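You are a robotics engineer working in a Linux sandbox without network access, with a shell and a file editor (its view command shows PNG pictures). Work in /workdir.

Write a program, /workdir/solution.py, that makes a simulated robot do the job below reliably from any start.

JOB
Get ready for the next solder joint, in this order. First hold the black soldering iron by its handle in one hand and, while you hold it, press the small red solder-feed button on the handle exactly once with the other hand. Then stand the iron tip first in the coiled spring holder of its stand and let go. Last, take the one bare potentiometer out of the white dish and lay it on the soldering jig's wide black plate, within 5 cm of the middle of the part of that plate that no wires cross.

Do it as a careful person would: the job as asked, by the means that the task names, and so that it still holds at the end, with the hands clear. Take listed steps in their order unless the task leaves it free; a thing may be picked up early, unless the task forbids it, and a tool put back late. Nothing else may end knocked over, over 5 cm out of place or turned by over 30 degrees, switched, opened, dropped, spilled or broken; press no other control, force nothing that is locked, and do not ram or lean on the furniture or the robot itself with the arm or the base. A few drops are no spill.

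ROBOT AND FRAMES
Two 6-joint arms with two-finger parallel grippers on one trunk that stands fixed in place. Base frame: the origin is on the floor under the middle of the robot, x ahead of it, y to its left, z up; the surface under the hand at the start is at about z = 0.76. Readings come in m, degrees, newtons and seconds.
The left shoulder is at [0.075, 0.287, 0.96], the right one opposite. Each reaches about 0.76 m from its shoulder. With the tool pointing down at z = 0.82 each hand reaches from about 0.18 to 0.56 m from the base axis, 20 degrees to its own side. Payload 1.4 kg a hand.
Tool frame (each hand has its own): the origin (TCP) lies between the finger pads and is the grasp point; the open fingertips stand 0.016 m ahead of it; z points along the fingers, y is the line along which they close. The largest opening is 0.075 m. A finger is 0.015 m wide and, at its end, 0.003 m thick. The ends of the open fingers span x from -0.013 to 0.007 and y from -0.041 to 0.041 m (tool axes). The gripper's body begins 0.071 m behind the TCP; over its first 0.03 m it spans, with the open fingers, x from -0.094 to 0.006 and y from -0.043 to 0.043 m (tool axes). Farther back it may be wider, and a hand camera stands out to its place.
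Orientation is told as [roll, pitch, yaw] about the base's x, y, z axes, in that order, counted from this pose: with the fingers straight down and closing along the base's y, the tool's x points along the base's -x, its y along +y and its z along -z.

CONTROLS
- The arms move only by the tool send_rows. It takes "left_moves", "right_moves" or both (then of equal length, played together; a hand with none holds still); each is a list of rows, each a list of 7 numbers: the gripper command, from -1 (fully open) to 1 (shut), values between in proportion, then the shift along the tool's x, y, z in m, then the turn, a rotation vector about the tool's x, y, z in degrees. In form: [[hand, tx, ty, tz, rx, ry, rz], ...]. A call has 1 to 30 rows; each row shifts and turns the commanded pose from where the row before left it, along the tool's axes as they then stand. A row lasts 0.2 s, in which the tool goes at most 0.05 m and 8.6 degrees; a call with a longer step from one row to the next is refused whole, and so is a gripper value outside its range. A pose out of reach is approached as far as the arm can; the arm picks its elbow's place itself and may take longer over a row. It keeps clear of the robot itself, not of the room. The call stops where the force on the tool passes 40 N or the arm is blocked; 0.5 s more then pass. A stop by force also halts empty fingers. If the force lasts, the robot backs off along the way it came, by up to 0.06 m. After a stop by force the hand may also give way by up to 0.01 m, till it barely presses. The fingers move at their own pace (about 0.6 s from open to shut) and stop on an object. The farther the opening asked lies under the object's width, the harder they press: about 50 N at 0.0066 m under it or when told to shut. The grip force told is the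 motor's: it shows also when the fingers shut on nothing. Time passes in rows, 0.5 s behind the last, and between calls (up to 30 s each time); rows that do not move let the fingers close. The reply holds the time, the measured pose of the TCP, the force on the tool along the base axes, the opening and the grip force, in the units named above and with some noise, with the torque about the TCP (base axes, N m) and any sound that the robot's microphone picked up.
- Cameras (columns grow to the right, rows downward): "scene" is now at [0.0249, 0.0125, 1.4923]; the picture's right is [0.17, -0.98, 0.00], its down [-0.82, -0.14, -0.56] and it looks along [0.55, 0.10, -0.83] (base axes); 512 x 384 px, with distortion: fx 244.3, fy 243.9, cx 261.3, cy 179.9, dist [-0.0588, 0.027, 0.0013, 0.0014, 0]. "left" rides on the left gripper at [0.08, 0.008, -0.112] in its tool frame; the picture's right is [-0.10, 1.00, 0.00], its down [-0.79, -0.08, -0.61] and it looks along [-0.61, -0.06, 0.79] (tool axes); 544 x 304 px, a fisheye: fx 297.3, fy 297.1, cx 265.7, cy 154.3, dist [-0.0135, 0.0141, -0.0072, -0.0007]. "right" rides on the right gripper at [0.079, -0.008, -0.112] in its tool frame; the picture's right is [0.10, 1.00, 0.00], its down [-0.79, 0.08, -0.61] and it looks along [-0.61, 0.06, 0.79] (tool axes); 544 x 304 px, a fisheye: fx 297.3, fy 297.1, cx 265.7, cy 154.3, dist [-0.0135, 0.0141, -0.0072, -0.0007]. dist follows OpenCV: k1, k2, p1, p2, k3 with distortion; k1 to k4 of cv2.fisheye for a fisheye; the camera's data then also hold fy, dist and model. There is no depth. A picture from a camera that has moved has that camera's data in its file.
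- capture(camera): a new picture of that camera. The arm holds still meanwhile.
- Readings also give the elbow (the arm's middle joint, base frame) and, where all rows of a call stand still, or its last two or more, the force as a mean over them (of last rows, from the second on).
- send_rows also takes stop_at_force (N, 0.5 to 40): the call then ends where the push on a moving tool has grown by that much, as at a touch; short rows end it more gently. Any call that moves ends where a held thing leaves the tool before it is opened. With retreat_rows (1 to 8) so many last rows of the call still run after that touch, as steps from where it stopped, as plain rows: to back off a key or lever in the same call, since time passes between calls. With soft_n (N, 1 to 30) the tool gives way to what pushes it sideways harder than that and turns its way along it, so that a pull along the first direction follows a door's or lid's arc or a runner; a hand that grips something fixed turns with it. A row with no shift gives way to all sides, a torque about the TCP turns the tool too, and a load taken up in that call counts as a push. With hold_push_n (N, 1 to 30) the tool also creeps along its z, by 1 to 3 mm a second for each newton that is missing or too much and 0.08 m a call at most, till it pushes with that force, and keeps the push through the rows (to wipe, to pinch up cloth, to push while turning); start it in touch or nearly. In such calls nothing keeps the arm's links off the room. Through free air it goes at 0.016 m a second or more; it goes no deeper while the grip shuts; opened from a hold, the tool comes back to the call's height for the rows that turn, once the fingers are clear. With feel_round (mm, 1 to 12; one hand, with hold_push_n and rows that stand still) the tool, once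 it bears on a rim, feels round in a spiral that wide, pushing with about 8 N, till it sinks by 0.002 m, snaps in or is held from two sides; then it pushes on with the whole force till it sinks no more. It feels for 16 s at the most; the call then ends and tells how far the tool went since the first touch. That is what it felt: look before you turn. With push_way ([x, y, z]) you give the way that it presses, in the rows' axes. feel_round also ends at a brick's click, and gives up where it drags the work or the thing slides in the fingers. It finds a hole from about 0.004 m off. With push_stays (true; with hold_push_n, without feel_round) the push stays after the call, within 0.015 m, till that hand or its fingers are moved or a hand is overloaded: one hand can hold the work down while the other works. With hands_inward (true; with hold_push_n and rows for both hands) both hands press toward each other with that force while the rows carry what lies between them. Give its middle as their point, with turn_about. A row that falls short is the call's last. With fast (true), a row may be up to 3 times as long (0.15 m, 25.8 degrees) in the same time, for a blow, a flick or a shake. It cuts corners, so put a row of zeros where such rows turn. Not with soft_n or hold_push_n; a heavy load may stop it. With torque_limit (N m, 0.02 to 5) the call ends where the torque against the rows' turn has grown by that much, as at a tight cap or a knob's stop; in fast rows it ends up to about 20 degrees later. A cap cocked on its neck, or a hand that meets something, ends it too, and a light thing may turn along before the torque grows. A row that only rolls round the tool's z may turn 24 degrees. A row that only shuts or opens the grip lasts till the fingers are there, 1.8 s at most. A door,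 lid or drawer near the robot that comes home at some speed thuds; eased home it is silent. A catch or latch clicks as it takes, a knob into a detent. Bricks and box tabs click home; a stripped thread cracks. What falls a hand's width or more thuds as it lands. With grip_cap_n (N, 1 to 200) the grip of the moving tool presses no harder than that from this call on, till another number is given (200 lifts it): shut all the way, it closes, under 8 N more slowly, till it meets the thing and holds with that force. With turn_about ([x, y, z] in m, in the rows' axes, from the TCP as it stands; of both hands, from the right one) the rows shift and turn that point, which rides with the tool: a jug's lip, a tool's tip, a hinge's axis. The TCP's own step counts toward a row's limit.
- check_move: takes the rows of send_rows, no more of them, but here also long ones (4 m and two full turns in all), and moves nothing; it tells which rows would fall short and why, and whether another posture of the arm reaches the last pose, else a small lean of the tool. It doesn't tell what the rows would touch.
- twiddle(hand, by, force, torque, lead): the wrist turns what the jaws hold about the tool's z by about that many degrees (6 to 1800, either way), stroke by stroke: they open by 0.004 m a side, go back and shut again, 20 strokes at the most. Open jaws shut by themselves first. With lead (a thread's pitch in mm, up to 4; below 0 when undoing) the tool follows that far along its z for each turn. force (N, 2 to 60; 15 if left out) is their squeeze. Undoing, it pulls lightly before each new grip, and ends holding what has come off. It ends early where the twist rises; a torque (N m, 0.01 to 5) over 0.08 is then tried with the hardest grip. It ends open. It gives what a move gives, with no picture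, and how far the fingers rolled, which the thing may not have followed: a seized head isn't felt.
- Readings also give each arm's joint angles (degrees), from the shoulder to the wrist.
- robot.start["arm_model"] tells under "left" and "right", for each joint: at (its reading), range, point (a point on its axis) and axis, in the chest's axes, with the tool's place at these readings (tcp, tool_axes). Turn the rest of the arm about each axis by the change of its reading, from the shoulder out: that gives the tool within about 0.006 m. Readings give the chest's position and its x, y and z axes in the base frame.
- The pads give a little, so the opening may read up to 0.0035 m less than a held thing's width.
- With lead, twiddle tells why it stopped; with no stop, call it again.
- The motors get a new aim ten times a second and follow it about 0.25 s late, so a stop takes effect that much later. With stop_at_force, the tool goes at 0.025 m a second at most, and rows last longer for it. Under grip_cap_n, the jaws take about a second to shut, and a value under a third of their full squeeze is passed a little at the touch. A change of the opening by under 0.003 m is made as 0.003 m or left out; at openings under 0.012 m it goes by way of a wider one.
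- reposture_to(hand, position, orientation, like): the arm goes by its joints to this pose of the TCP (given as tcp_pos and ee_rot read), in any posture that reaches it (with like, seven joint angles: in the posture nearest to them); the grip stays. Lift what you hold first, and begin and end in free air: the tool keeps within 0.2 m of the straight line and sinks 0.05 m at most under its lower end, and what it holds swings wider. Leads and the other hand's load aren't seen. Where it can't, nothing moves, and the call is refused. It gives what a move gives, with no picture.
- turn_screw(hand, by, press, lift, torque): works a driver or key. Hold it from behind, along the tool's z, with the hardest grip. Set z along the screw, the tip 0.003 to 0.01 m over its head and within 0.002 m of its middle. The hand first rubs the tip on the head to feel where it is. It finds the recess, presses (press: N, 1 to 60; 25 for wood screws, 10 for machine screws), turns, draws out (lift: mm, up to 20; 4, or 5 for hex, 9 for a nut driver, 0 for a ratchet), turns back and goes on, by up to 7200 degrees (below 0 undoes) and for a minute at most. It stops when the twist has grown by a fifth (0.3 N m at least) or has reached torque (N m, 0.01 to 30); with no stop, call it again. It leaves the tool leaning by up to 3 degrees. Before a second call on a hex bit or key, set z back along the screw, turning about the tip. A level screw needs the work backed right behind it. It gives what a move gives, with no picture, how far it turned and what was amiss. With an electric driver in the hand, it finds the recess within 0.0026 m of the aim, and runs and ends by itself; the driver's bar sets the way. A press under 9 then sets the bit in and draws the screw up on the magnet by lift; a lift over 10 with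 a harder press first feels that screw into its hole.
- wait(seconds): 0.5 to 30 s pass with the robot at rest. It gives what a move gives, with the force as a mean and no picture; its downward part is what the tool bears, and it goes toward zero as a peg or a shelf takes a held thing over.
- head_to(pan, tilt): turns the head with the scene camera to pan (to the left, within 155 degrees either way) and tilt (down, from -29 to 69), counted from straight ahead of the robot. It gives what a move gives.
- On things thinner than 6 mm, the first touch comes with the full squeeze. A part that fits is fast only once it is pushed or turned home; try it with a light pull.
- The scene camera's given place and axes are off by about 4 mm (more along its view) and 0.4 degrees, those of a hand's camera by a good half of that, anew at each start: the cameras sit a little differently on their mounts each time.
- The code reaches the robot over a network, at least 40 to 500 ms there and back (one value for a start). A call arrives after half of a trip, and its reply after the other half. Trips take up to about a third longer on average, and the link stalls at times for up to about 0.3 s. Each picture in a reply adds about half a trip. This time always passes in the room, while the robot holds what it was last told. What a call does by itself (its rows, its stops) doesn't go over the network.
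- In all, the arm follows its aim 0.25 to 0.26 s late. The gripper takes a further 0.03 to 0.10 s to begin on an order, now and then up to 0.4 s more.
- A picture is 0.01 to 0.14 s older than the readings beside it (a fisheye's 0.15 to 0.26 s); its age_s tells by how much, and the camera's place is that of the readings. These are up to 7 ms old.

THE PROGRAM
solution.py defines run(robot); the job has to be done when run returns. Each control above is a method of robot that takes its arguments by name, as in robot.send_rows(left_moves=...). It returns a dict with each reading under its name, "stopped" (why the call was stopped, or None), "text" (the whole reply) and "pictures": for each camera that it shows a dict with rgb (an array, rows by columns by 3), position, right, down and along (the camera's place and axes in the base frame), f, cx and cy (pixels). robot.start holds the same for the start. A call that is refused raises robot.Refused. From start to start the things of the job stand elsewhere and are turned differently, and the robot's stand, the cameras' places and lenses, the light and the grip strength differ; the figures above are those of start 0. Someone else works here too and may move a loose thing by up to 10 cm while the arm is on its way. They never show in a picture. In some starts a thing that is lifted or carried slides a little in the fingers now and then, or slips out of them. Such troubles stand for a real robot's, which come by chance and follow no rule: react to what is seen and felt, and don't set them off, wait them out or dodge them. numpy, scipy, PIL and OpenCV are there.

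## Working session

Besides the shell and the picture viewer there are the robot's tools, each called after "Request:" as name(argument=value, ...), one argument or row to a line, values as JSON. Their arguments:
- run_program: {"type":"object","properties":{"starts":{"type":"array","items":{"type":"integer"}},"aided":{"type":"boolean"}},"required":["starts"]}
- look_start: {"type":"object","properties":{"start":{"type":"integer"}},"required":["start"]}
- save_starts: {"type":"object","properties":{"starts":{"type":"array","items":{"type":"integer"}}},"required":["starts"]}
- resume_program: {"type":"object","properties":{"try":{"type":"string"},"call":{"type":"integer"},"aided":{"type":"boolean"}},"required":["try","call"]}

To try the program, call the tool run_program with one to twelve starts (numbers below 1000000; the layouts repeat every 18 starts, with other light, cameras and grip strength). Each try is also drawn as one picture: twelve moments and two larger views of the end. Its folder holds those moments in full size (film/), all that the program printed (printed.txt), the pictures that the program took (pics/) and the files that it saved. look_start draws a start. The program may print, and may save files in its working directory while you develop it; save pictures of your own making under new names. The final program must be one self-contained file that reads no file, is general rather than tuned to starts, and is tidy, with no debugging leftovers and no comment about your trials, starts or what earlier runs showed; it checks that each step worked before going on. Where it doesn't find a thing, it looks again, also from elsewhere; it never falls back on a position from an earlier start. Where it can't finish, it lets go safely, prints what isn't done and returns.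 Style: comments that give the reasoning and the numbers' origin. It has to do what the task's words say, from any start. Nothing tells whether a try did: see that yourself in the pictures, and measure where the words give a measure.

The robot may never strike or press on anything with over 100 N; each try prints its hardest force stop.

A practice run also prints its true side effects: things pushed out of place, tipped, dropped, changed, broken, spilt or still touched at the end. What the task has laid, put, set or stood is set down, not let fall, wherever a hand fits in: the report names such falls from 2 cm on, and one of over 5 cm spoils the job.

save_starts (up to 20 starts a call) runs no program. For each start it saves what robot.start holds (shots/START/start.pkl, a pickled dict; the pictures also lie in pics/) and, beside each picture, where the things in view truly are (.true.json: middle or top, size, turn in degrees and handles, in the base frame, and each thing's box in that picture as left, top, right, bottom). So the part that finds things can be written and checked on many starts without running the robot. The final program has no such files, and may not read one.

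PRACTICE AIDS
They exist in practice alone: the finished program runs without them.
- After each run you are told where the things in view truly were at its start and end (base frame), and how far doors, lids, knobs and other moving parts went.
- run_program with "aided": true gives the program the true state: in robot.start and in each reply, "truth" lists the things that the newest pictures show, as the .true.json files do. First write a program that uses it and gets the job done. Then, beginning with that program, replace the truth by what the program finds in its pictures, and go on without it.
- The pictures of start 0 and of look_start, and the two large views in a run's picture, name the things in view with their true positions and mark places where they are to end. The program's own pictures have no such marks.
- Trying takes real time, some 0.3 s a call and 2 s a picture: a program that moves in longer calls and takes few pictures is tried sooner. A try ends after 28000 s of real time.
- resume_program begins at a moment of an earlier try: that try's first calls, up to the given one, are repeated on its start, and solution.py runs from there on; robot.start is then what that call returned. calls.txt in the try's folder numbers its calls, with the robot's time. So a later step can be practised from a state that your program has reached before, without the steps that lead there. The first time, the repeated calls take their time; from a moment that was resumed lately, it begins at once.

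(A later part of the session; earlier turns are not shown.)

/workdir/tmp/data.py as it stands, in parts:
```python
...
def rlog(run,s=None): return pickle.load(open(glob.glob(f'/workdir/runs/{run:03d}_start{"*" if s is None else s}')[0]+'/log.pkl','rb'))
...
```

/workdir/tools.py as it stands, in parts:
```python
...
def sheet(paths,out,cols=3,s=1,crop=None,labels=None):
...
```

```bash
cd /workdir; ./v 16
```

```text
== /workdir/runs/016_start0
[c3 p0 t4.9] head iron [ 0.3551 -0.2016  0.784 ] 106.9
[c7 p2 t10.9] look iron [ 0.3595 -0.2079  0.784 ] 108.8
[c11 p4 t15.3] hover iron [ 0.354  -0.2114  0.784 ] 111.5
[c13 p4 t21.1]   * force stop []
[c14 p4 t22.9]   * force stop []
[c14 p4 t22.9] touch [ 0.3666 -0.2443  0.774 ]
[c17 p6 t24.9] before grip 0.03849 -0.001645
[c18 p6 t27.2] gap 0.0248
[c19 p6 t28.9] press at [ 0.3661 -0.2444  0.88  ] 80 0
[c23 p8 t32.7] in hand [0.0384 0.0038 0.0098] button [ 0.3761 -0.2064  0.8868]
[c28 p10 t43.6] left sees [ 0.3726 -0.209   0.8878] [ 0.448  -0.7795 -0.4379]
[c36 p14 t51.9] hover [ 0.1529 -3.3483 30.5336] share 0.00531
[c44 p18 t59.7] hover [-0.0074 -2.3258 30.6067] share 0.5593
[c46 p18 t63.1] stroke [ 0.3721 -0.2075  0.8878] 0.01824
[c47 p18 t69.3]   *  ['heard: click']
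[c47 p18 t69.3] clicks 1
[c52 p19 t81.0] post [ 0.5166 -0.038   0.9273] [ 32.9016  43.8838  62.1381  36.4958  71.9926 -21.9632]
[c60 p24 t92.7] upright [ 12.066   17.7002  94.7032   4.4133  59.9675 -14.1976] [ 12.0651  25.8879 109.6617 -18.7274  59.9681 -14.2003]
[c68 p27 t105.3] measure [-4.5  9.2  0. ] [ 4.5 -3.4  0. ] 0.02803 match [0.85 0.81] [0.0267 0.0345]
[c68 p27 t105.3]    true  [-6.3438  6.6215  0.    ] [ 2.7886 -1.8766  0.    ] 0.02909
[c74 p30 t111.7] measure [-2.5  4.6  0. ] [ 1.5 -1.7  0. ] 0.0229 match [0.86 0.84] [0.0218 0.031 ]
[c74 p30 t111.7]    true  [-0.5696  0.199   0.    ] [-1.5847  0.7229  0.    ] 0.02416
[c79 p33 t118.7] measure [1.1 6.1 0. ] [-0.8 -3.1  0. ] -0.01312 match [0.84 0.87] [-0.0148 -0.011 ]
[c79 p33 t118.7]    true  [0.8296 3.1142 0.    ] [-2.3873 -0.0995  0.    ] -0.01257
[c84 p36 t125.8] measure [-1.7  8.3  0. ] [  0.  -10.3   0. ] -0.06517 match [0.78 0.7 ] [-0.0705 -0.0578]
[c84 p36 t125.8]    true  [-3.3239  4.6071  0.    ] [-2.6383 -0.6819  0.    ] -0.06643
[c90 p38 t137.3] stands -0.004878 -11.18 -0.07246 0.79610884
[c93 p40 t143.8] head (array([0.506, 0.309, 0.771]), np.float64(90.0)) [0.5113 0.2825 0.773 ] [0.385 0.096 0.779]
[c97 p42 t154.6] look (array([0.644, 0.282, 0.771]), np.float64(157.5)) None
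[c97 p42 t154.6] TROUBLE the left hand doesn't see the potentiometer in its dish
[c102 p44 t163.0] head (array([0.506, 0.309, 0.771]), np.float64(90.0)) [0.5122 0.2833 0.773 ] [0.385 0.096 0.779]
[c106 p46 t173.8] look (array([0.644, 0.282, 0.771]), np.float64(157.5)) None
[c106 p46 t173.8] TROUBLE the left hand doesn't see the potentiometer in its dish
[c111 p48 t182.3] head (array([0.506, 0.309, 0.771]), np.float64(90.0)) [0.5115 0.2826 0.773 ] [0.385 0.096 0.779]
[c115 p50 t193.1] look (array([0.644, 0.282, 0.771]), np.float64(157.5)) None
[c115 p50 t193.1] TROUBLE the left hand doesn't see the potentiometer in its dish
[c120 p52 t201.4] head (array([0.506, 0.309, 0.771]), np.float64(90.0)) [0.5112 0.2827 0.773 ] [0.385 0.096 0.779]
[c124 p54 t212.5] look (array([0.644, 0.282, 0.771]), np.float64(157.5)) None
[c124 p54 t212.5] TROUBLE the left hand doesn't see the potentiometer in its dish
[c128 p54 t222.3] GAVE UP
== /workdir/runs/016_start2
[c3 p0 t5.2] head iron [ 0.3156 -0.3085  0.784 ] 68.4
[c7 p2 t9.6] look iron [ 0.3178 -0.3039  0.784 ] 64.79
[c11 p4 t12.5] hover iron [ 0.3186 -0.3108  0.784 ] 65.32
[c14 p4 t17.6]   * force stop []
[c15 p4 t18.9]   * force stop []
[c15 p4 t18.9] touch [ 0.3027 -0.3425  0.7798]
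[c18 p6 t20.1] before grip 0.03485 0.001398
[c19 p6 t21.7] gap 0.0249
[c20 p6 t23.1] press at [ 0.35   -0.3422  0.88  ] 70 0.1053
[c24 p8 t25.5] in hand [0.0344 0.0023 0.0081] button [ 0.3653 -0.3125  0.889 ]
[c30 p10 t36.5] left sees [ 0.3724 -0.3065  0.8845] [ 0.3644 -0.7956 -0.484 ]
[c38 p14 t41.8] hover [ 0.5797 -2.0425 27.9153] share 0.2327
[c40 p14 t44.5] stroke [ 0.3704 -0.3039  0.888 ] 0.02043
[c41 p14 t50.5]   *  ['heard: click']
[c41 p14 t50.5] clicks 1
[c46 p15 t61.4] post [ 0.4629 -0.0592  0.9743] [ 36.9088  38.0759  60.8426  46.1119  67.0731 -29.1201]
[c54 p20 t70.2] upright [ -4.2648   6.9228 107.1745   8.951   45.7714 -24.4112] [ -4.2642  16.271  122.7491 -15.973   45.7718 -24.4108]
[c62 p23 t81.6] measure [ 17.7 -16.3   0. ] [0.3 2.8 0. ] 0.04336 match [0.84 0.77] [0.0521 0.063 ]
[c62 p23 t81.6]    true  [ 14.5737 -15.4394   0.    ] [-0.6491  2.2954  0.    ] 0.03988
[c68 p26 t85.9] measure [-4.6  4.1  0. ] [0.8 0.2 0. ] 0.01518 match [0.82 0.89] [0.0123 0.0148]
[c68 p26 t85.9]    true  [-7.0375  4.4781  0.    ] [-0.4863 -0.3253  0.    ] 0.01912
[c73 p29 t90.7] measure [-0.2  7.4  0. ] [ 0.8 -2.8  0. ] -0.01335 match [0.78 0.87] [-0.0161 -0.0094]
[c73 p29 t90.7]    true  [-0.1169  2.5038  0.    ] [-2.2934  0.6891  0.    ] -0.01268
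[c78 p32 t95.8] measure [-2.9  4.8  0. ] [ 2.9 -6.1  0. ] -0.05572 match [0.71 0.65] [-0.0586 -0.0568]
[c78 p32 t95.8]    true  [-2.1669  3.7455  0.    ] [-2.5588  0.1018  0.    ] -0.06656
[c83 p35 t98.9] measure [-3.6  6.7  0. ] [ 2.5 -8.3  0. ] -0.05534 match [0.68 0.7 ] [-0.0595 -0.0581]
[c83 p35 t98.9]    true  [-1.8897  2.4492  0.    ] [-4.3138 -0.6406  0.    ] -0.06701
[c88 p38 t102.0] measure [-6.4 16.3  0. ] [  7.  -15.7   0. ] -0.04669 match [0.73 0.72] [-0.0558 -0.0593]
[c88 p38 t102.0]    true  [-1.9772  5.2465  0.    ] [-4.4813 -1.3625  0.    ] -0.06685
[c93 p41 t105.5] measure [ 2.9 18.1  0. ] [ -0.5 -15.7   0. ] -0.05065 match [0.73 0.73] [-0.0599 -0.0597]
[c93 p41 t105.5]    true  [-1.042   5.7466  0.    ] [-6.2549 -1.5793  0.    ] -0.06729
[c99 p43 t114.4] stands 0.0002561 8.273 -0.07118 0.8350608
[c102 p45 t120.2] head (array([0.464, 0.201, 0.771]), np.float64(90.0)) [0.4709 0.1753 0.773 ] [ 0.3393 -0.008   0.779 ]
[c106 p47 t129.1] look None None
[c106 p47 t129.1] TROUBLE the left hand doesn't see the potentiometer in its dish
[c111 p49 t136.1] head (array([0.464, 0.201, 0.771]), np.float64(90.0)) [0.471  0.1751 0.773 ] [ 0.3383 -0.0078  0.779 ]
[c115 p51 t145.2] look None None
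[c115 p51 t145.2] TROUBLE the left hand doesn't see the potentiometer in its dish
[c120 p53 t152.3] head (array([0.464, 0.201, 0.771]), np.float64(90.0)) [0.471  0.1751 0.773 ] [ 0.3383 -0.0078  0.779 ]
[c124 p55 t161.4] look None None
[c124 p55 t161.4] TROUBLE the left hand doesn't see the potentiometer in its dish
[c129 p57 t168.6] head (array([0.464, 0.201, 0.771]), np.float64(90.0)) [0.4711 0.1754 0.773 ] [ 0.339 -0.012  0.779]
[c133 p59 t177.5] look None None
[c133 p59 t177.5] TROUBLE the left hand doesn't see the potentiometer in its dish
[c137 p59 t185.3] GAVE UP
== /workdir/runs/016_start5
[c3 p0 t4.6] head iron [ 0.4462 -0.249   0.784 ] 105.3
[c9 p3 t10.2] look iron [ 0.4426 -0.2489  0.784 ] 106.5
[c13 p5 t13.1] hover iron [ 0.4458 -0.2504  0.784 ] 107.4
[c15 p5 t17.3]   * force stop []
[c16 p5 t19.0]   * force stop []
[c16 p5 t19.0] touch [ 0.4578 -0.2851  0.7815]
[c19 p7 t20.2] before grip 0.0368 0.0006528
[c20 p7 t21.8] gap 0.0251
[c21 p7 t23.2] press at [ 0.4583 -0.2853  0.88  ] 80 0.2964
[c25 p9 t25.8] in hand [0.0369 0.0046 0.0091] button [ 0.4699 -0.2503  0.8878]
[c31 p11 t36.0] left sees [ 0.46   -0.2607  0.8981] [ 0.4282 -0.8081 -0.4046]
[c39 p15 t41.0] hover [ 0.184  -2.2079 28.197 ] share 0.1028
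[c46 p19 t44.6] hover [-0.1329  0.3555 27.948 ] share 0.8877
[c54 p23 t49.6] hover [ 1.1615  0.8863 27.9596] share 0.1677
[c57 p23 t53.3] stroke [ 0.4579 -0.2592  0.8997] 0.01911
[c58 p23 t59.2]   *  ['heard: click']
[c58 p23 t59.2] clicks 1
[c63 p24 t69.8] post [0.5349 0.0103 0.9977] [ 28.0146  41.3233  50.5446  50.0042  73.603  -19.7813]
[c73 p30 t79.1] upright [  6.1259  37.6192  65.6882  12.5312  63.6157 -12.151 ] [  6.1241  42.6188  82.5422  -9.2996  63.611  -12.1604]
[c81 p33 t89.3] measure [7.  1.2 0. ] [-2.1 -0.1  0. ] 0.06166 match [0.8 0.7] [0.062 0.056]
[c81 p33 t89.3]    true  [ 3.3924 -0.1532  0.    ] [-0.5311  1.0504  0.    ] 0.05602
[c87 p36 t93.3] measure [0.6 3.8 0. ] [-1.6 -0.4  0. ] 0.02272 match [0.82 0.81] [0.0208 0.0213]
[c87 p36 t93.3]    true  [-3.2904  4.202   0.    ] [ 1.3398 -0.1034  0.    ] 0.01881
[c92 p39 t98.4] measure [-1.3  6.4  0. ] [-2.  -3.4  0. ] -0.02864 match [0.72 0.83] [-0.0314 -0.0337]
[c92 p39 t98.4]    true  [-2.6843  3.3366  0.    ] [1.0631 0.4439 0.    ] -0.0332
[c97 p42 t102.9] measure [27.9  6.   0. ] [ -5.4 -14.1   0. ] -0.0737 match [0.67 0.69] [-0.0678 -0.0659]
[c97 p42 t102.9]    true  [1.0131 6.4766 0.    ] [ 0.9073 -0.5099  0.    ] -0.06609
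[c97 p42 t102.9] TROUBLE the iron's tip went beside the coil
[c103 p43 t116.9] post [0.5346 0.0108 0.9977] [ 27.9878  41.125   50.883   49.8603  73.6142 -19.7665]
[c111 p48 t125.0] upright [  6.1832  37.5982  65.6716  12.5563  63.6673 -12.1231] [  6.1814  42.583   82.5505  -9.2845  63.6625 -12.1325]
[c119 p51 t135.5] measure [7.6 2.2 0. ] [-1.1 -1.   0. ] 0.05565 match [0.78 0.78] [0.0573 0.0562]
[c119 p51 t135.5]    true  [ 5.3553 -0.0799  0.    ] [-0.5311  1.0504  0.    ] 0.05202
[c125 p54 t139.6] measure [0.  2.9 0. ] [-1.4 -0.6  0. ] 0.01709 match [0.82 0.8 ] [0.0156 0.0162]
[c125 p54 t139.6]    true  [-3.9659  2.627   0.    ] [0.7741 1.0154 0.    ] 0.01781
[c130 p57 t144.3] measure [2.1 8.5 0. ] [-1.3 -4.7  0. ] -0.01406 match [0.73 0.81] [-0.0158 -0.0244]
[c130 p57 t144.3]    true  [0.725  4.1668 0.    ] [-0.5311  1.0504  0.    ] -0.01598
[c135 p60 t149.3] measure [-1.  14.1  0. ] [  4.  -15.9   0. ] -0.06794 match [0.69 0.66] [-0.0767 -0.0606]
[c135 p60 t149.3]    true  [0.6938 6.2962 0.    ] [-1.0454  0.7943  0.    ] -0.06586
[c141 p62 t158.0] stands -0.006683 2.034 -0.0768 0.75676346
[c144 p64 t163.5] head (array([0.614, 0.264, 0.771]), np.float64(90.0)) [0.6186 0.2388 0.773 ] [0.486 0.052 0.779]
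[c148 p66 t172.6] look None None
[c148 p66 t172.6] TROUBLE the left hand doesn't see the potentiometer in its dish
[c153 p68 t179.8] head (array([0.614, 0.255, 0.771]), np.float64(90.0)) [0.6188 0.239  0.773 ] [0.486 0.052 0.779]
[c157 p70 t188.8] look None None
[c157 p70 t188.8] TROUBLE the left hand doesn't see the potentiometer in its dish
[c162 p72 t195.9] head (array([0.614, 0.255, 0.771]), np.float64(90.0)) [0.6191 0.2392 0.773 ] [0.485 0.052 0.779]
[c168 p75 t206.1] look None None
[c168 p75 t206.1] TROUBLE the left hand doesn't see the potentiometer in its dish
[c173 p77 t213.2] head (array([0.614, 0.255, 0.771]), np.float64(90.0)) [0.6188 0.2389 0.773 ] [0.486 0.052 0.779]
[c179 p80 t223.4] look None None
[c179 p80 t223.4] TROUBLE the left hand doesn't see the potentiometer in its dish
[c183 p80 t231.2] GAVE UP
```

```bash
cd /workdir/tmp
python3 -c "
from data import *
ims=[rlog(16,s)[i]['pic']['rgb'] for s,i in ((0,42),(2,47),(5,66),(0,35),(2,31),(5,59),(0,38),(2,43),(5,62))]
sheet(ims,'a.png',3,1.1)"
```

```text
(no output)
```

View /workdir/tmp/a.png

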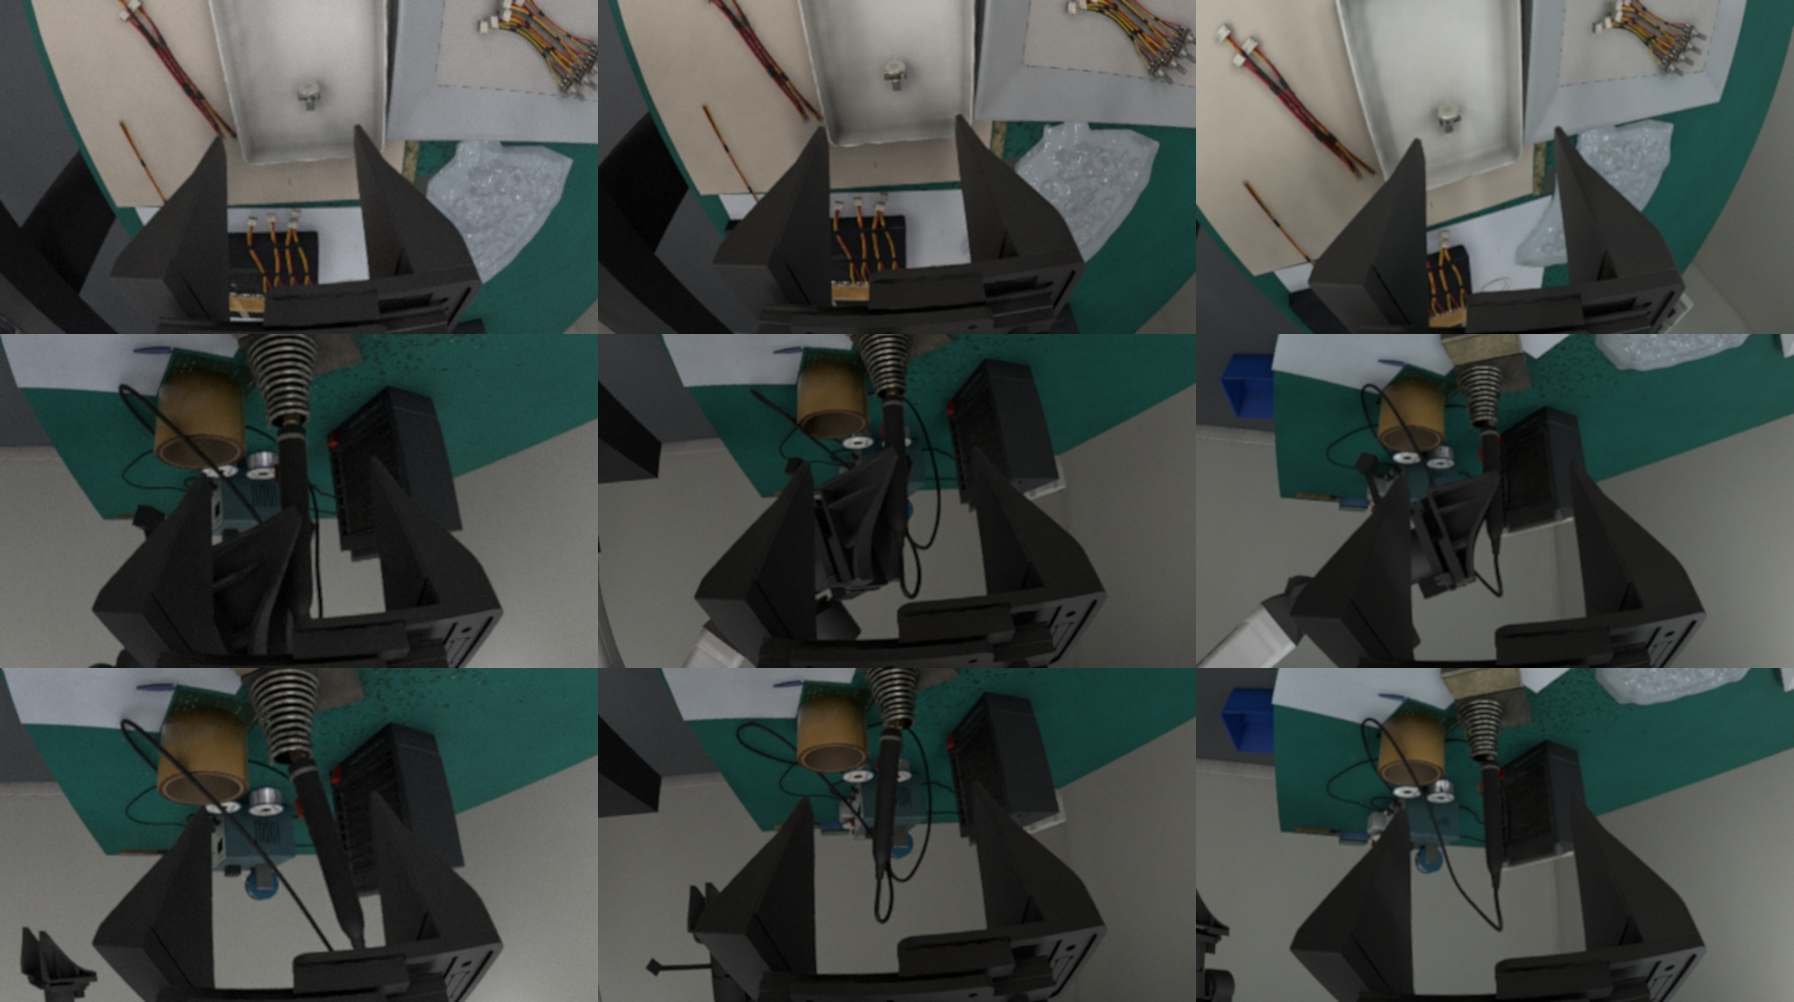

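```bash
cd /workdir; cat src/a_geom.py; cat src/c_motion.py
```

```text
"""Get ready for the next solder joint.

The right hand picks the iron up, the left presses its feed button once, the right stands the
iron in its coil, and the left moves the potentiometer from the dish to the jig's plate.

The head camera is coarse but true, so it says roughly where things are. The hands truly lie
millimetres and degrees from their readings, so each fine step is measured with a hand camera,
between the very two things that have to meet.
"""
import copy

import cv2
import numpy as np
from scipy.spatial.transform import Rotation

UP = np.array([0.0, 0.0, 1.0])

# Sizes and heights of the things (m), measured on the bench, whose top is at 0.76.
BENCH_Z = 0.76
IRON_Z = 0.771           # the lying iron's axis
BUTTON_OVER_AXIS = 0.013
BUTTON_LENGTH = 0.014    # along the iron; it is 0.008 wide
TIP_AHEAD = 0.114        # from the button's middle to the tip
MOUTH_Z = 0.842          # the coil's top turn
MOUTH_RADIUS = 0.013
COIL_DEPTH = 0.069       # from the mouth down to where the tip rests
POT_Z = 0.773            # the middle of the potentiometer's can, which is 0.014 wide
DISH_Z = 0.763           # the dish's floor
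PLATE_Z = 0.779

# The robot's hands, in tool axes.
FINGERTIP = np.array([-0.003, 0.0, 0.016])    # the middle of the shut fingers' end
FLANK = np.array([-0.002, -0.004, -0.001])     # the flat outside of one shut finger
HAND_CAMERA = np.array([0.08, 0.008, -0.112])
FULL_OPENING = 0.075


class Trouble(Exception):
    """A step didn't work out; the text says what was seen or felt."""


# ---------------------------------------------------------------------------- geometry

def unit(v):
    v = np.asarray(v, float)
    return v / np.linalg.norm(v, axis=-1, keepdims=True)


def flat(v):
    return np.asarray(v, float) * [1, 1, 0]


def level(degrees):
    """The level unit vector with this heading."""
    return np.array([np.cos(np.radians(degrees)), np.sin(np.radians(degrees)), 0.0])


def heading(v):
    return np.degrees(np.arctan2(v[1], v[0]))


def turned(axis, degrees):
    return cv2.Rodrigues(unit(axis) * np.radians(degrees))[0]


def turn_between(a, b):
    """The rotation vector (degrees, in a's axes) that takes orientation a to b."""
    return Rotation.from_matrix(a.T @ b).as_rotvec(degrees=True)


def tool_axes(ahead, above, angle):
    """Tool axes with the fingers `angle` off `ahead`, away from `above`, the camera ahead."""
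    c, s = np.cos(np.radians(angle)), np.sin(np.radians(angle))
    x, z = s * ahead + c * above, c * ahead - s * above
    return np.column_stack([x, np.cross(z, x), z])


class Picture:
    """A picture with its camera's lens and place."""

    def __init__(self, data):
        self.rgb = np.asarray(data["rgb"], np.float32)
        self.place = np.array(data["position"], float)
        self.axes = np.array([data["right"], data["down"], data["along"]], float).T
        self.focal = np.array([data["f"], data["fy"]])
        self.centre = np.array([data["cx"], data["cy"]])
        self.dist = np.array(data["dist"], float)
        self.fisheye = data["model"] == "fisheye"
        self.free = np.ones(self.rgb.shape[:2], np.float32)

    def hide_hand(self, tcp, axes, gap):
        """Mark the pixels that the camera's own fingers and gripper body fill."""
        for side in (-1, 1):
            # A finger is a wedge, from its end to the gripper's body; 2 mm are added all round.
            corners = [(x, side * (gap / 2 + y), z) for z, xs, ys in (
                (0.019, (-0.012, 0.007), (-0.002, 0.006)),
                (-0.055, (-0.05, 0.007), (-0.002, 0.034))) for x in xs for y in ys]
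            outline = self.pixel(tcp + np.array(corners) @ axes.T)
            cv2.fillConvexPoly(self.free, cv2.convexHull(np.int32(outline)), 0)
        self.free[int(self.pixel(tcp + axes @ [0, 0, -0.055])[1]):, 80:-80] = 0

    def _bend(self, ideal):
        """The lens: ideal image coordinates (angles, for a fisheye) to distorted ones."""
        a, b = ideal[..., 0], ideal[..., 1]
        r2 = a * a + b * b
        if self.fisheye:
            return ideal * np.polyval([*self.dist[::-1], 1], r2)[..., None]
        k1, k2, p1, p2, k3 = self.dist
        gain = np.polyval([k3, k2, k1, 1], r2)
        return np.stack([a * gain + 2 * p1 * a * b + p2 * (r2 + 2 * a * a),
                         b * gain + 2 * p2 * a * b + p1 * (r2 + 2 * b * b)], -1)

    def pixel(self, points):
        seen = (np.asarray(points, float) - self.place) @ self.axes
        across, depth = seen[..., :2], seen[..., 2:]
        if self.fisheye:
            radius = np.linalg.norm(across, axis=-1, keepdims=True) + 1e-12
            ideal = across * np.arctan2(radius, depth) / radius
        else:
            ideal = across / np.maximum(depth, 1e-3)
        return self._bend(ideal) * self.focal + self.centre

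    def ray(self, pixels):
        bent = (np.asarray(pixels, float) - self.centre) / self.focal
        ideal = bent.copy()
        for _ in range(8):
            ideal += bent - self._bend(ideal)
        radius = np.linalg.norm(ideal, axis=-1, keepdims=True) + 1e-12
        depth = radius / np.tan(radius) if self.fisheye else np.ones_like(radius)
        return unit(np.concatenate([ideal, depth], -1)) @ self.axes.T

    def at_height(self, pixels, z):
        """Where the pixels' rays meet the level z."""
        ray = self.ray(pixels)
        return self.place + ray * (z - self.place[2]) / ray[..., 2:]

    def anchor(self, seen_at, true_place):
        """Turn the camera's axes so that what it sees at one place comes to lie at the other."""
        seen, true = unit(seen_at - self.place), unit(true_place - self.place)
        self.axes = cv2.Rodrigues(np.cross(seen, true))[0] @ self.axes

    def sample(self, points):
        """The colours at a grid of points, and how freely each is seen (0 to 1)."""
        at = np.clip(self.pixel(points), -9, 9999).astype(np.float32)
        return [cv2.remap(image, at[..., 0], at[..., 1], cv2.INTER_LINEAR)
                for image in (self.rgb, self.free)]


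# ------------------------------------------------------------------------------ motion

class Arm:
    """One arm: its latest readings and its kinematics. A pose is (TCP, tool axes)."""

    JOINTS = [0, 1, 3, 4, 5, 6]    # the third of the seven readings is a dummy

    def __init__(self, rig, side):
        self.rig, self.side = rig, side
        self.grip = -1.0
        model = rig.reading["arm_model"][side]
        chest = np.array(rig.reading["chest position"])
        self.zero, self.limits, points, directions = (
            np.array(model[key], float)[self.JOINTS] for key in ("at", "range", "point", "axis"))
        self.points, self.directions = points + chest, unit(directions)
        self.rest = (np.array(model["tcp"]) + chest,
                     Rotation.from_matrix(np.array(model["tool_axes"]).T).as_matrix())

    def _read(self, name):
        return np.array(self.rig.reading[f"{self.side}_{name}"], float)

    @property
    def tcp(self):
        return self._read("tcp_pos")

    @property
    def axes(self):
        turn = Rotation.from_euler("xyz", self._read("ee_rot"), degrees=True)
        return turn.as_matrix() @ np.diag([-1.0, 1.0, -1.0])

    @property
    def gap(self):
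        return float(self._read("finger_gap"))

    @property
    def joints(self):
        return self._read("joint angles")[self.JOINTS]

    def set_opening(self, gap):
        """The opening that the following rows ask for; 0 shuts the fingers."""
        self.grip = 1 - 2 * gap / FULL_OPENING

    def _chain(self, joints):
        turn, shift, points, directions = np.eye(3), np.zeros(3), [], []
        for point, direction, angle in zip(self.points, self.directions, joints - self.zero):
            points.append(turn @ point + shift)
            directions.append(turn @ direction)
            own = turned(direction, angle)
            turn, shift = turn @ own, shift + turn @ (point - own @ point)
        return turn @ self.rest[0] + shift, turn @ self.rest[1], np.array(points), np.array(directions)

    def pose_at(self, joints):
        return self._chain(joints)[:2]

    def solve(self, pose):
        """Elbow-up joint angles for a pose (damped least squares), or None."""
        joints = np.array([10.0, 30.0, 90.0, 30.0, 90.0, 0.0])
        for _ in range(40):
            tcp, axes, points, directions = self._chain(joints)
            # A radian of turn weighs as 0.2 m, the hand's length.
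            error = np.r_[pose[0] - tcp, 0.2 * cv2.Rodrigues(pose[1] @ axes.T)[0].ravel()]
            if np.linalg.norm(error) < 3e-4:
                return joints
            slope = np.r_[np.cross(directions, tcp - points).T, 0.2 * directions.T]
            step = np.linalg.solve(slope.T @ slope + 1e-4 * np.eye(6), slope.T @ error)
            step *= min(1.0, 0.4 / abs(step).max())
            joints = np.clip(joints + np.degrees(step), *(self.limits + [2, -2]).T)
        return None

    def strain(self, *poses):
        """0 for poses that are held at ease, more near a joint's end, infinite out of reach.

        With the elbow bent by under 60 degrees the arm hunts about its aim by up to 0.01 m.
        """
        worst = 0.0
        for pose in poses:
            joints = self.solve(pose)
            if joints is None:
                return np.inf
            spare = abs(joints[:, None] - self.limits).min()
            worst = max(worst, max(65 - joints[2], 0) / 10 + max(12 - spare, 0) / 5)
        return worst


def easiest(options, strain):
    """The option with the least sum of its own cost and its strain; options are (cost, option)."""
    best, least = None, np.inf
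    for cost, option in sorted(options, key=lambda pair: pair[0]):
        if cost >= least:
            break
        total = cost + strain(option)
        if total < least:
            best, least = option, total
    if best is None:
        raise Trouble("that place is out of reach")
    return best


class Rig:
    """The robot: moves, pictures and what it hears."""

    # Swung out to the sides and high, the arms leave the head a free view of the bench.
    PARKED = np.array([-45.0, 0.0, 100.0, 75.0, 90.0, 0.0])

    def __init__(self, robot):
        self.robot, self.reading = robot, robot.start
        self.left, self.right = Arm(self, "left"), Arm(self, "right")
        self.clicks = 0

    def _note(self, reply):
        self.reading = reply
        self.clicks += sum(line.count("click") for line in reply["text"].splitlines()
                           if "heard" in line)
        return reply["stopped"]

    def wait(self, seconds=0.5):
        self._note(self.robot.wait(seconds=seconds))

    def head_to(self, pan, tilt):
        if abs(np.array(self.reading["head pan, tilt"]) - [pan, tilt]).max() > 1:
            self._note(self.robot.head_to(pan=pan, tilt=tilt))

    def follow(self, paths, **options):
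        """Play a list of poses for each arm, a row a pose. Returns why it stopped, or None.

        Rows are steps from the commanded pose. Counting them from the measured pose makes up
        for the arm's standing off its command.
        """
        moves = {}
        for arm, path in paths.items():
            path = [(arm.tcp, arm.axes), *path]
            moves[f"{arm.side}_moves"] = [
                [float(v) for v in (arm.grip, *a[1].T @ (b[0] - a[0]), *turn_between(a[1], b[1]))]
                for a, b in zip(path, path[1:])]
        for first in range(0, len(path) - 1, 30):
            part = {name: rows[first:first + 30] for name, rows in moves.items()}
            stopped = self._note(self.robot.send_rows(**part, **options))
            if stopped:
                return stopped
        return None

    def nudge(self, arm, axes, shifts):
        """Shift the command itself, a row a shift, while a load bends the hand off these axes."""
        rows = [[arm.grip, *map(float, shift @ axes), 0, 0, 0] for shift in shifts]
        return self._note(self.robot.send_rows(**{f"{arm.side}_moves": rows}))

    def _travel(self, ways, step, **options):
        """Follow each arm's way, a function from 0..1 to poses, in rows of at most `step`."""
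        rows = 1
        for way in ways.values():
            marks = [way(s) for s in np.linspace(0, 1, 21)]
            for a, b in zip(marks, marks[1:]):
                # 7 degrees a row stay under the limit of 8.6.
                need = max(np.linalg.norm(b[0] - a[0]) / step,
                           np.linalg.norm(turn_between(a[1], b[1])) / 7)
                rows = max(rows, int(np.ceil(20 * need)))
        return self.follow({arm: [way((k + 1) / rows) for k in range(rows)]
                            for arm, way in ways.items()}, **options)

    def glide(self, arm, tcp, axes=None, step=0.025, **options):
        """Go straight to a pose. Returns why it stopped, or None."""
        here, now = arm.tcp, arm.axes
        turn = turn_between(now, now if axes is None else axes)
        return self._travel({arm: lambda s: (
            here + s * (tcp - here), now @ Rotation.from_rotvec(s * turn, degrees=True).as_matrix())},
            step, **options)

    def move(self, arm, tcp, axes=None, step=0.025):
        """Glide through what should be free air."""
        stopped = self.glide(arm, tcp, axes, step)
        if stopped:
            raise Trouble(f"the {arm.side} hand was stopped: {stopped}")

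    def place(self, arm, tcp, axes=None):
        """Move, and once more if friction has left the hand over 2 mm off.

        The soft wrist overshoots quick steps by 0.005 and more, so these are slow.
        """
        axes = arm.axes if axes is None else axes
        self.move(arm, tcp, axes, 0.008)
        if np.linalg.norm(arm.tcp - tcp) > 0.002:
            self.move(arm, tcp, axes, 0.004)

    def swing(self, goals):
        """Take arms far, joint by joint, never dipping below the lower end of the way."""
        def way_of(arm, goal):
            start, end = arm.joints, goal if isinstance(goal, np.ndarray) else arm.solve(goal)
            if end is None:
                raise Trouble(f"the {arm.side} hand can't reach that place")
            lowest = min(arm.tcp[2], arm.pose_at(end)[0][2])

            def way(s):
                tcp, axes = arm.pose_at(start + s * (end - start))
                return np.maximum(tcp, [-9, -9, lowest]), axes
            return way
        stopped = self._travel({arm: way_of(arm, goal) for arm, goal in goals.items()}, 0.035)
        if stopped:
            raise Trouble(f"the arms were stopped: {stopped}")

    def rise(self, arm, z):
        """Straight up to at least this height, as far as the arm reaches."""
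        if arm.tcp[2] < z:
            self.move(arm, flat(arm.tcp) + UP * z)

    def park(self, *arms):
        away = [arm for arm in arms if abs(arm.joints - self.PARKED).max() > 10]
        for arm in away:
            self.rise(arm, 0.89)    # the fingertips then clear the coil and the tape roll
        if away:
            self.swing({arm: self.PARKED for arm in away})

    def touch_down(self, arm, lowest, force=8):
        """Lower the hand till it bears on something or is at `lowest`; whether it bears.

        Joint friction can feign a touch, so only a second stop at the same height counts.
        """
        over, axes, before = flat(arm.tcp), arm.axes, np.inf
        for _ in range(6):
            stopped = self.glide(arm, over + UP * lowest, axes, 0.004, stop_at_force=force)
            if not stopped or before - arm.tcp[2] < 0.002:
                break
            before = arm.tcp[2]
        return bool(stopped)

    def fingers(self, arm, gap):
        """Open or shut on the spot; a single still row lasts till the fingers are there."""
        arm.set_opening(gap)
        self.follow({arm: [(arm.tcp, arm.axes)]})

    def look(self, arm=None):
        """A picture of the head or of a hand."""
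        if arm is None:
            return Picture(self.robot.capture(camera="scene")["pictures"]["scene"])
        # A hand's picture is older than its pose and is far off it while the arm still creeps.
        # So it is only trusted when the one before shows the same.
        before = None
        for _ in range(8):
            picture = Picture(self.robot.capture(camera=arm.side)["pictures"][arm.side])
            picture.hide_hand(arm.tcp, arm.axes, arm.gap)
            if before is not None and np.median(np.hypot(*flow(before, picture).T)) < 2.0:
                break
            before = picture
            self.wait()
        return picture
```

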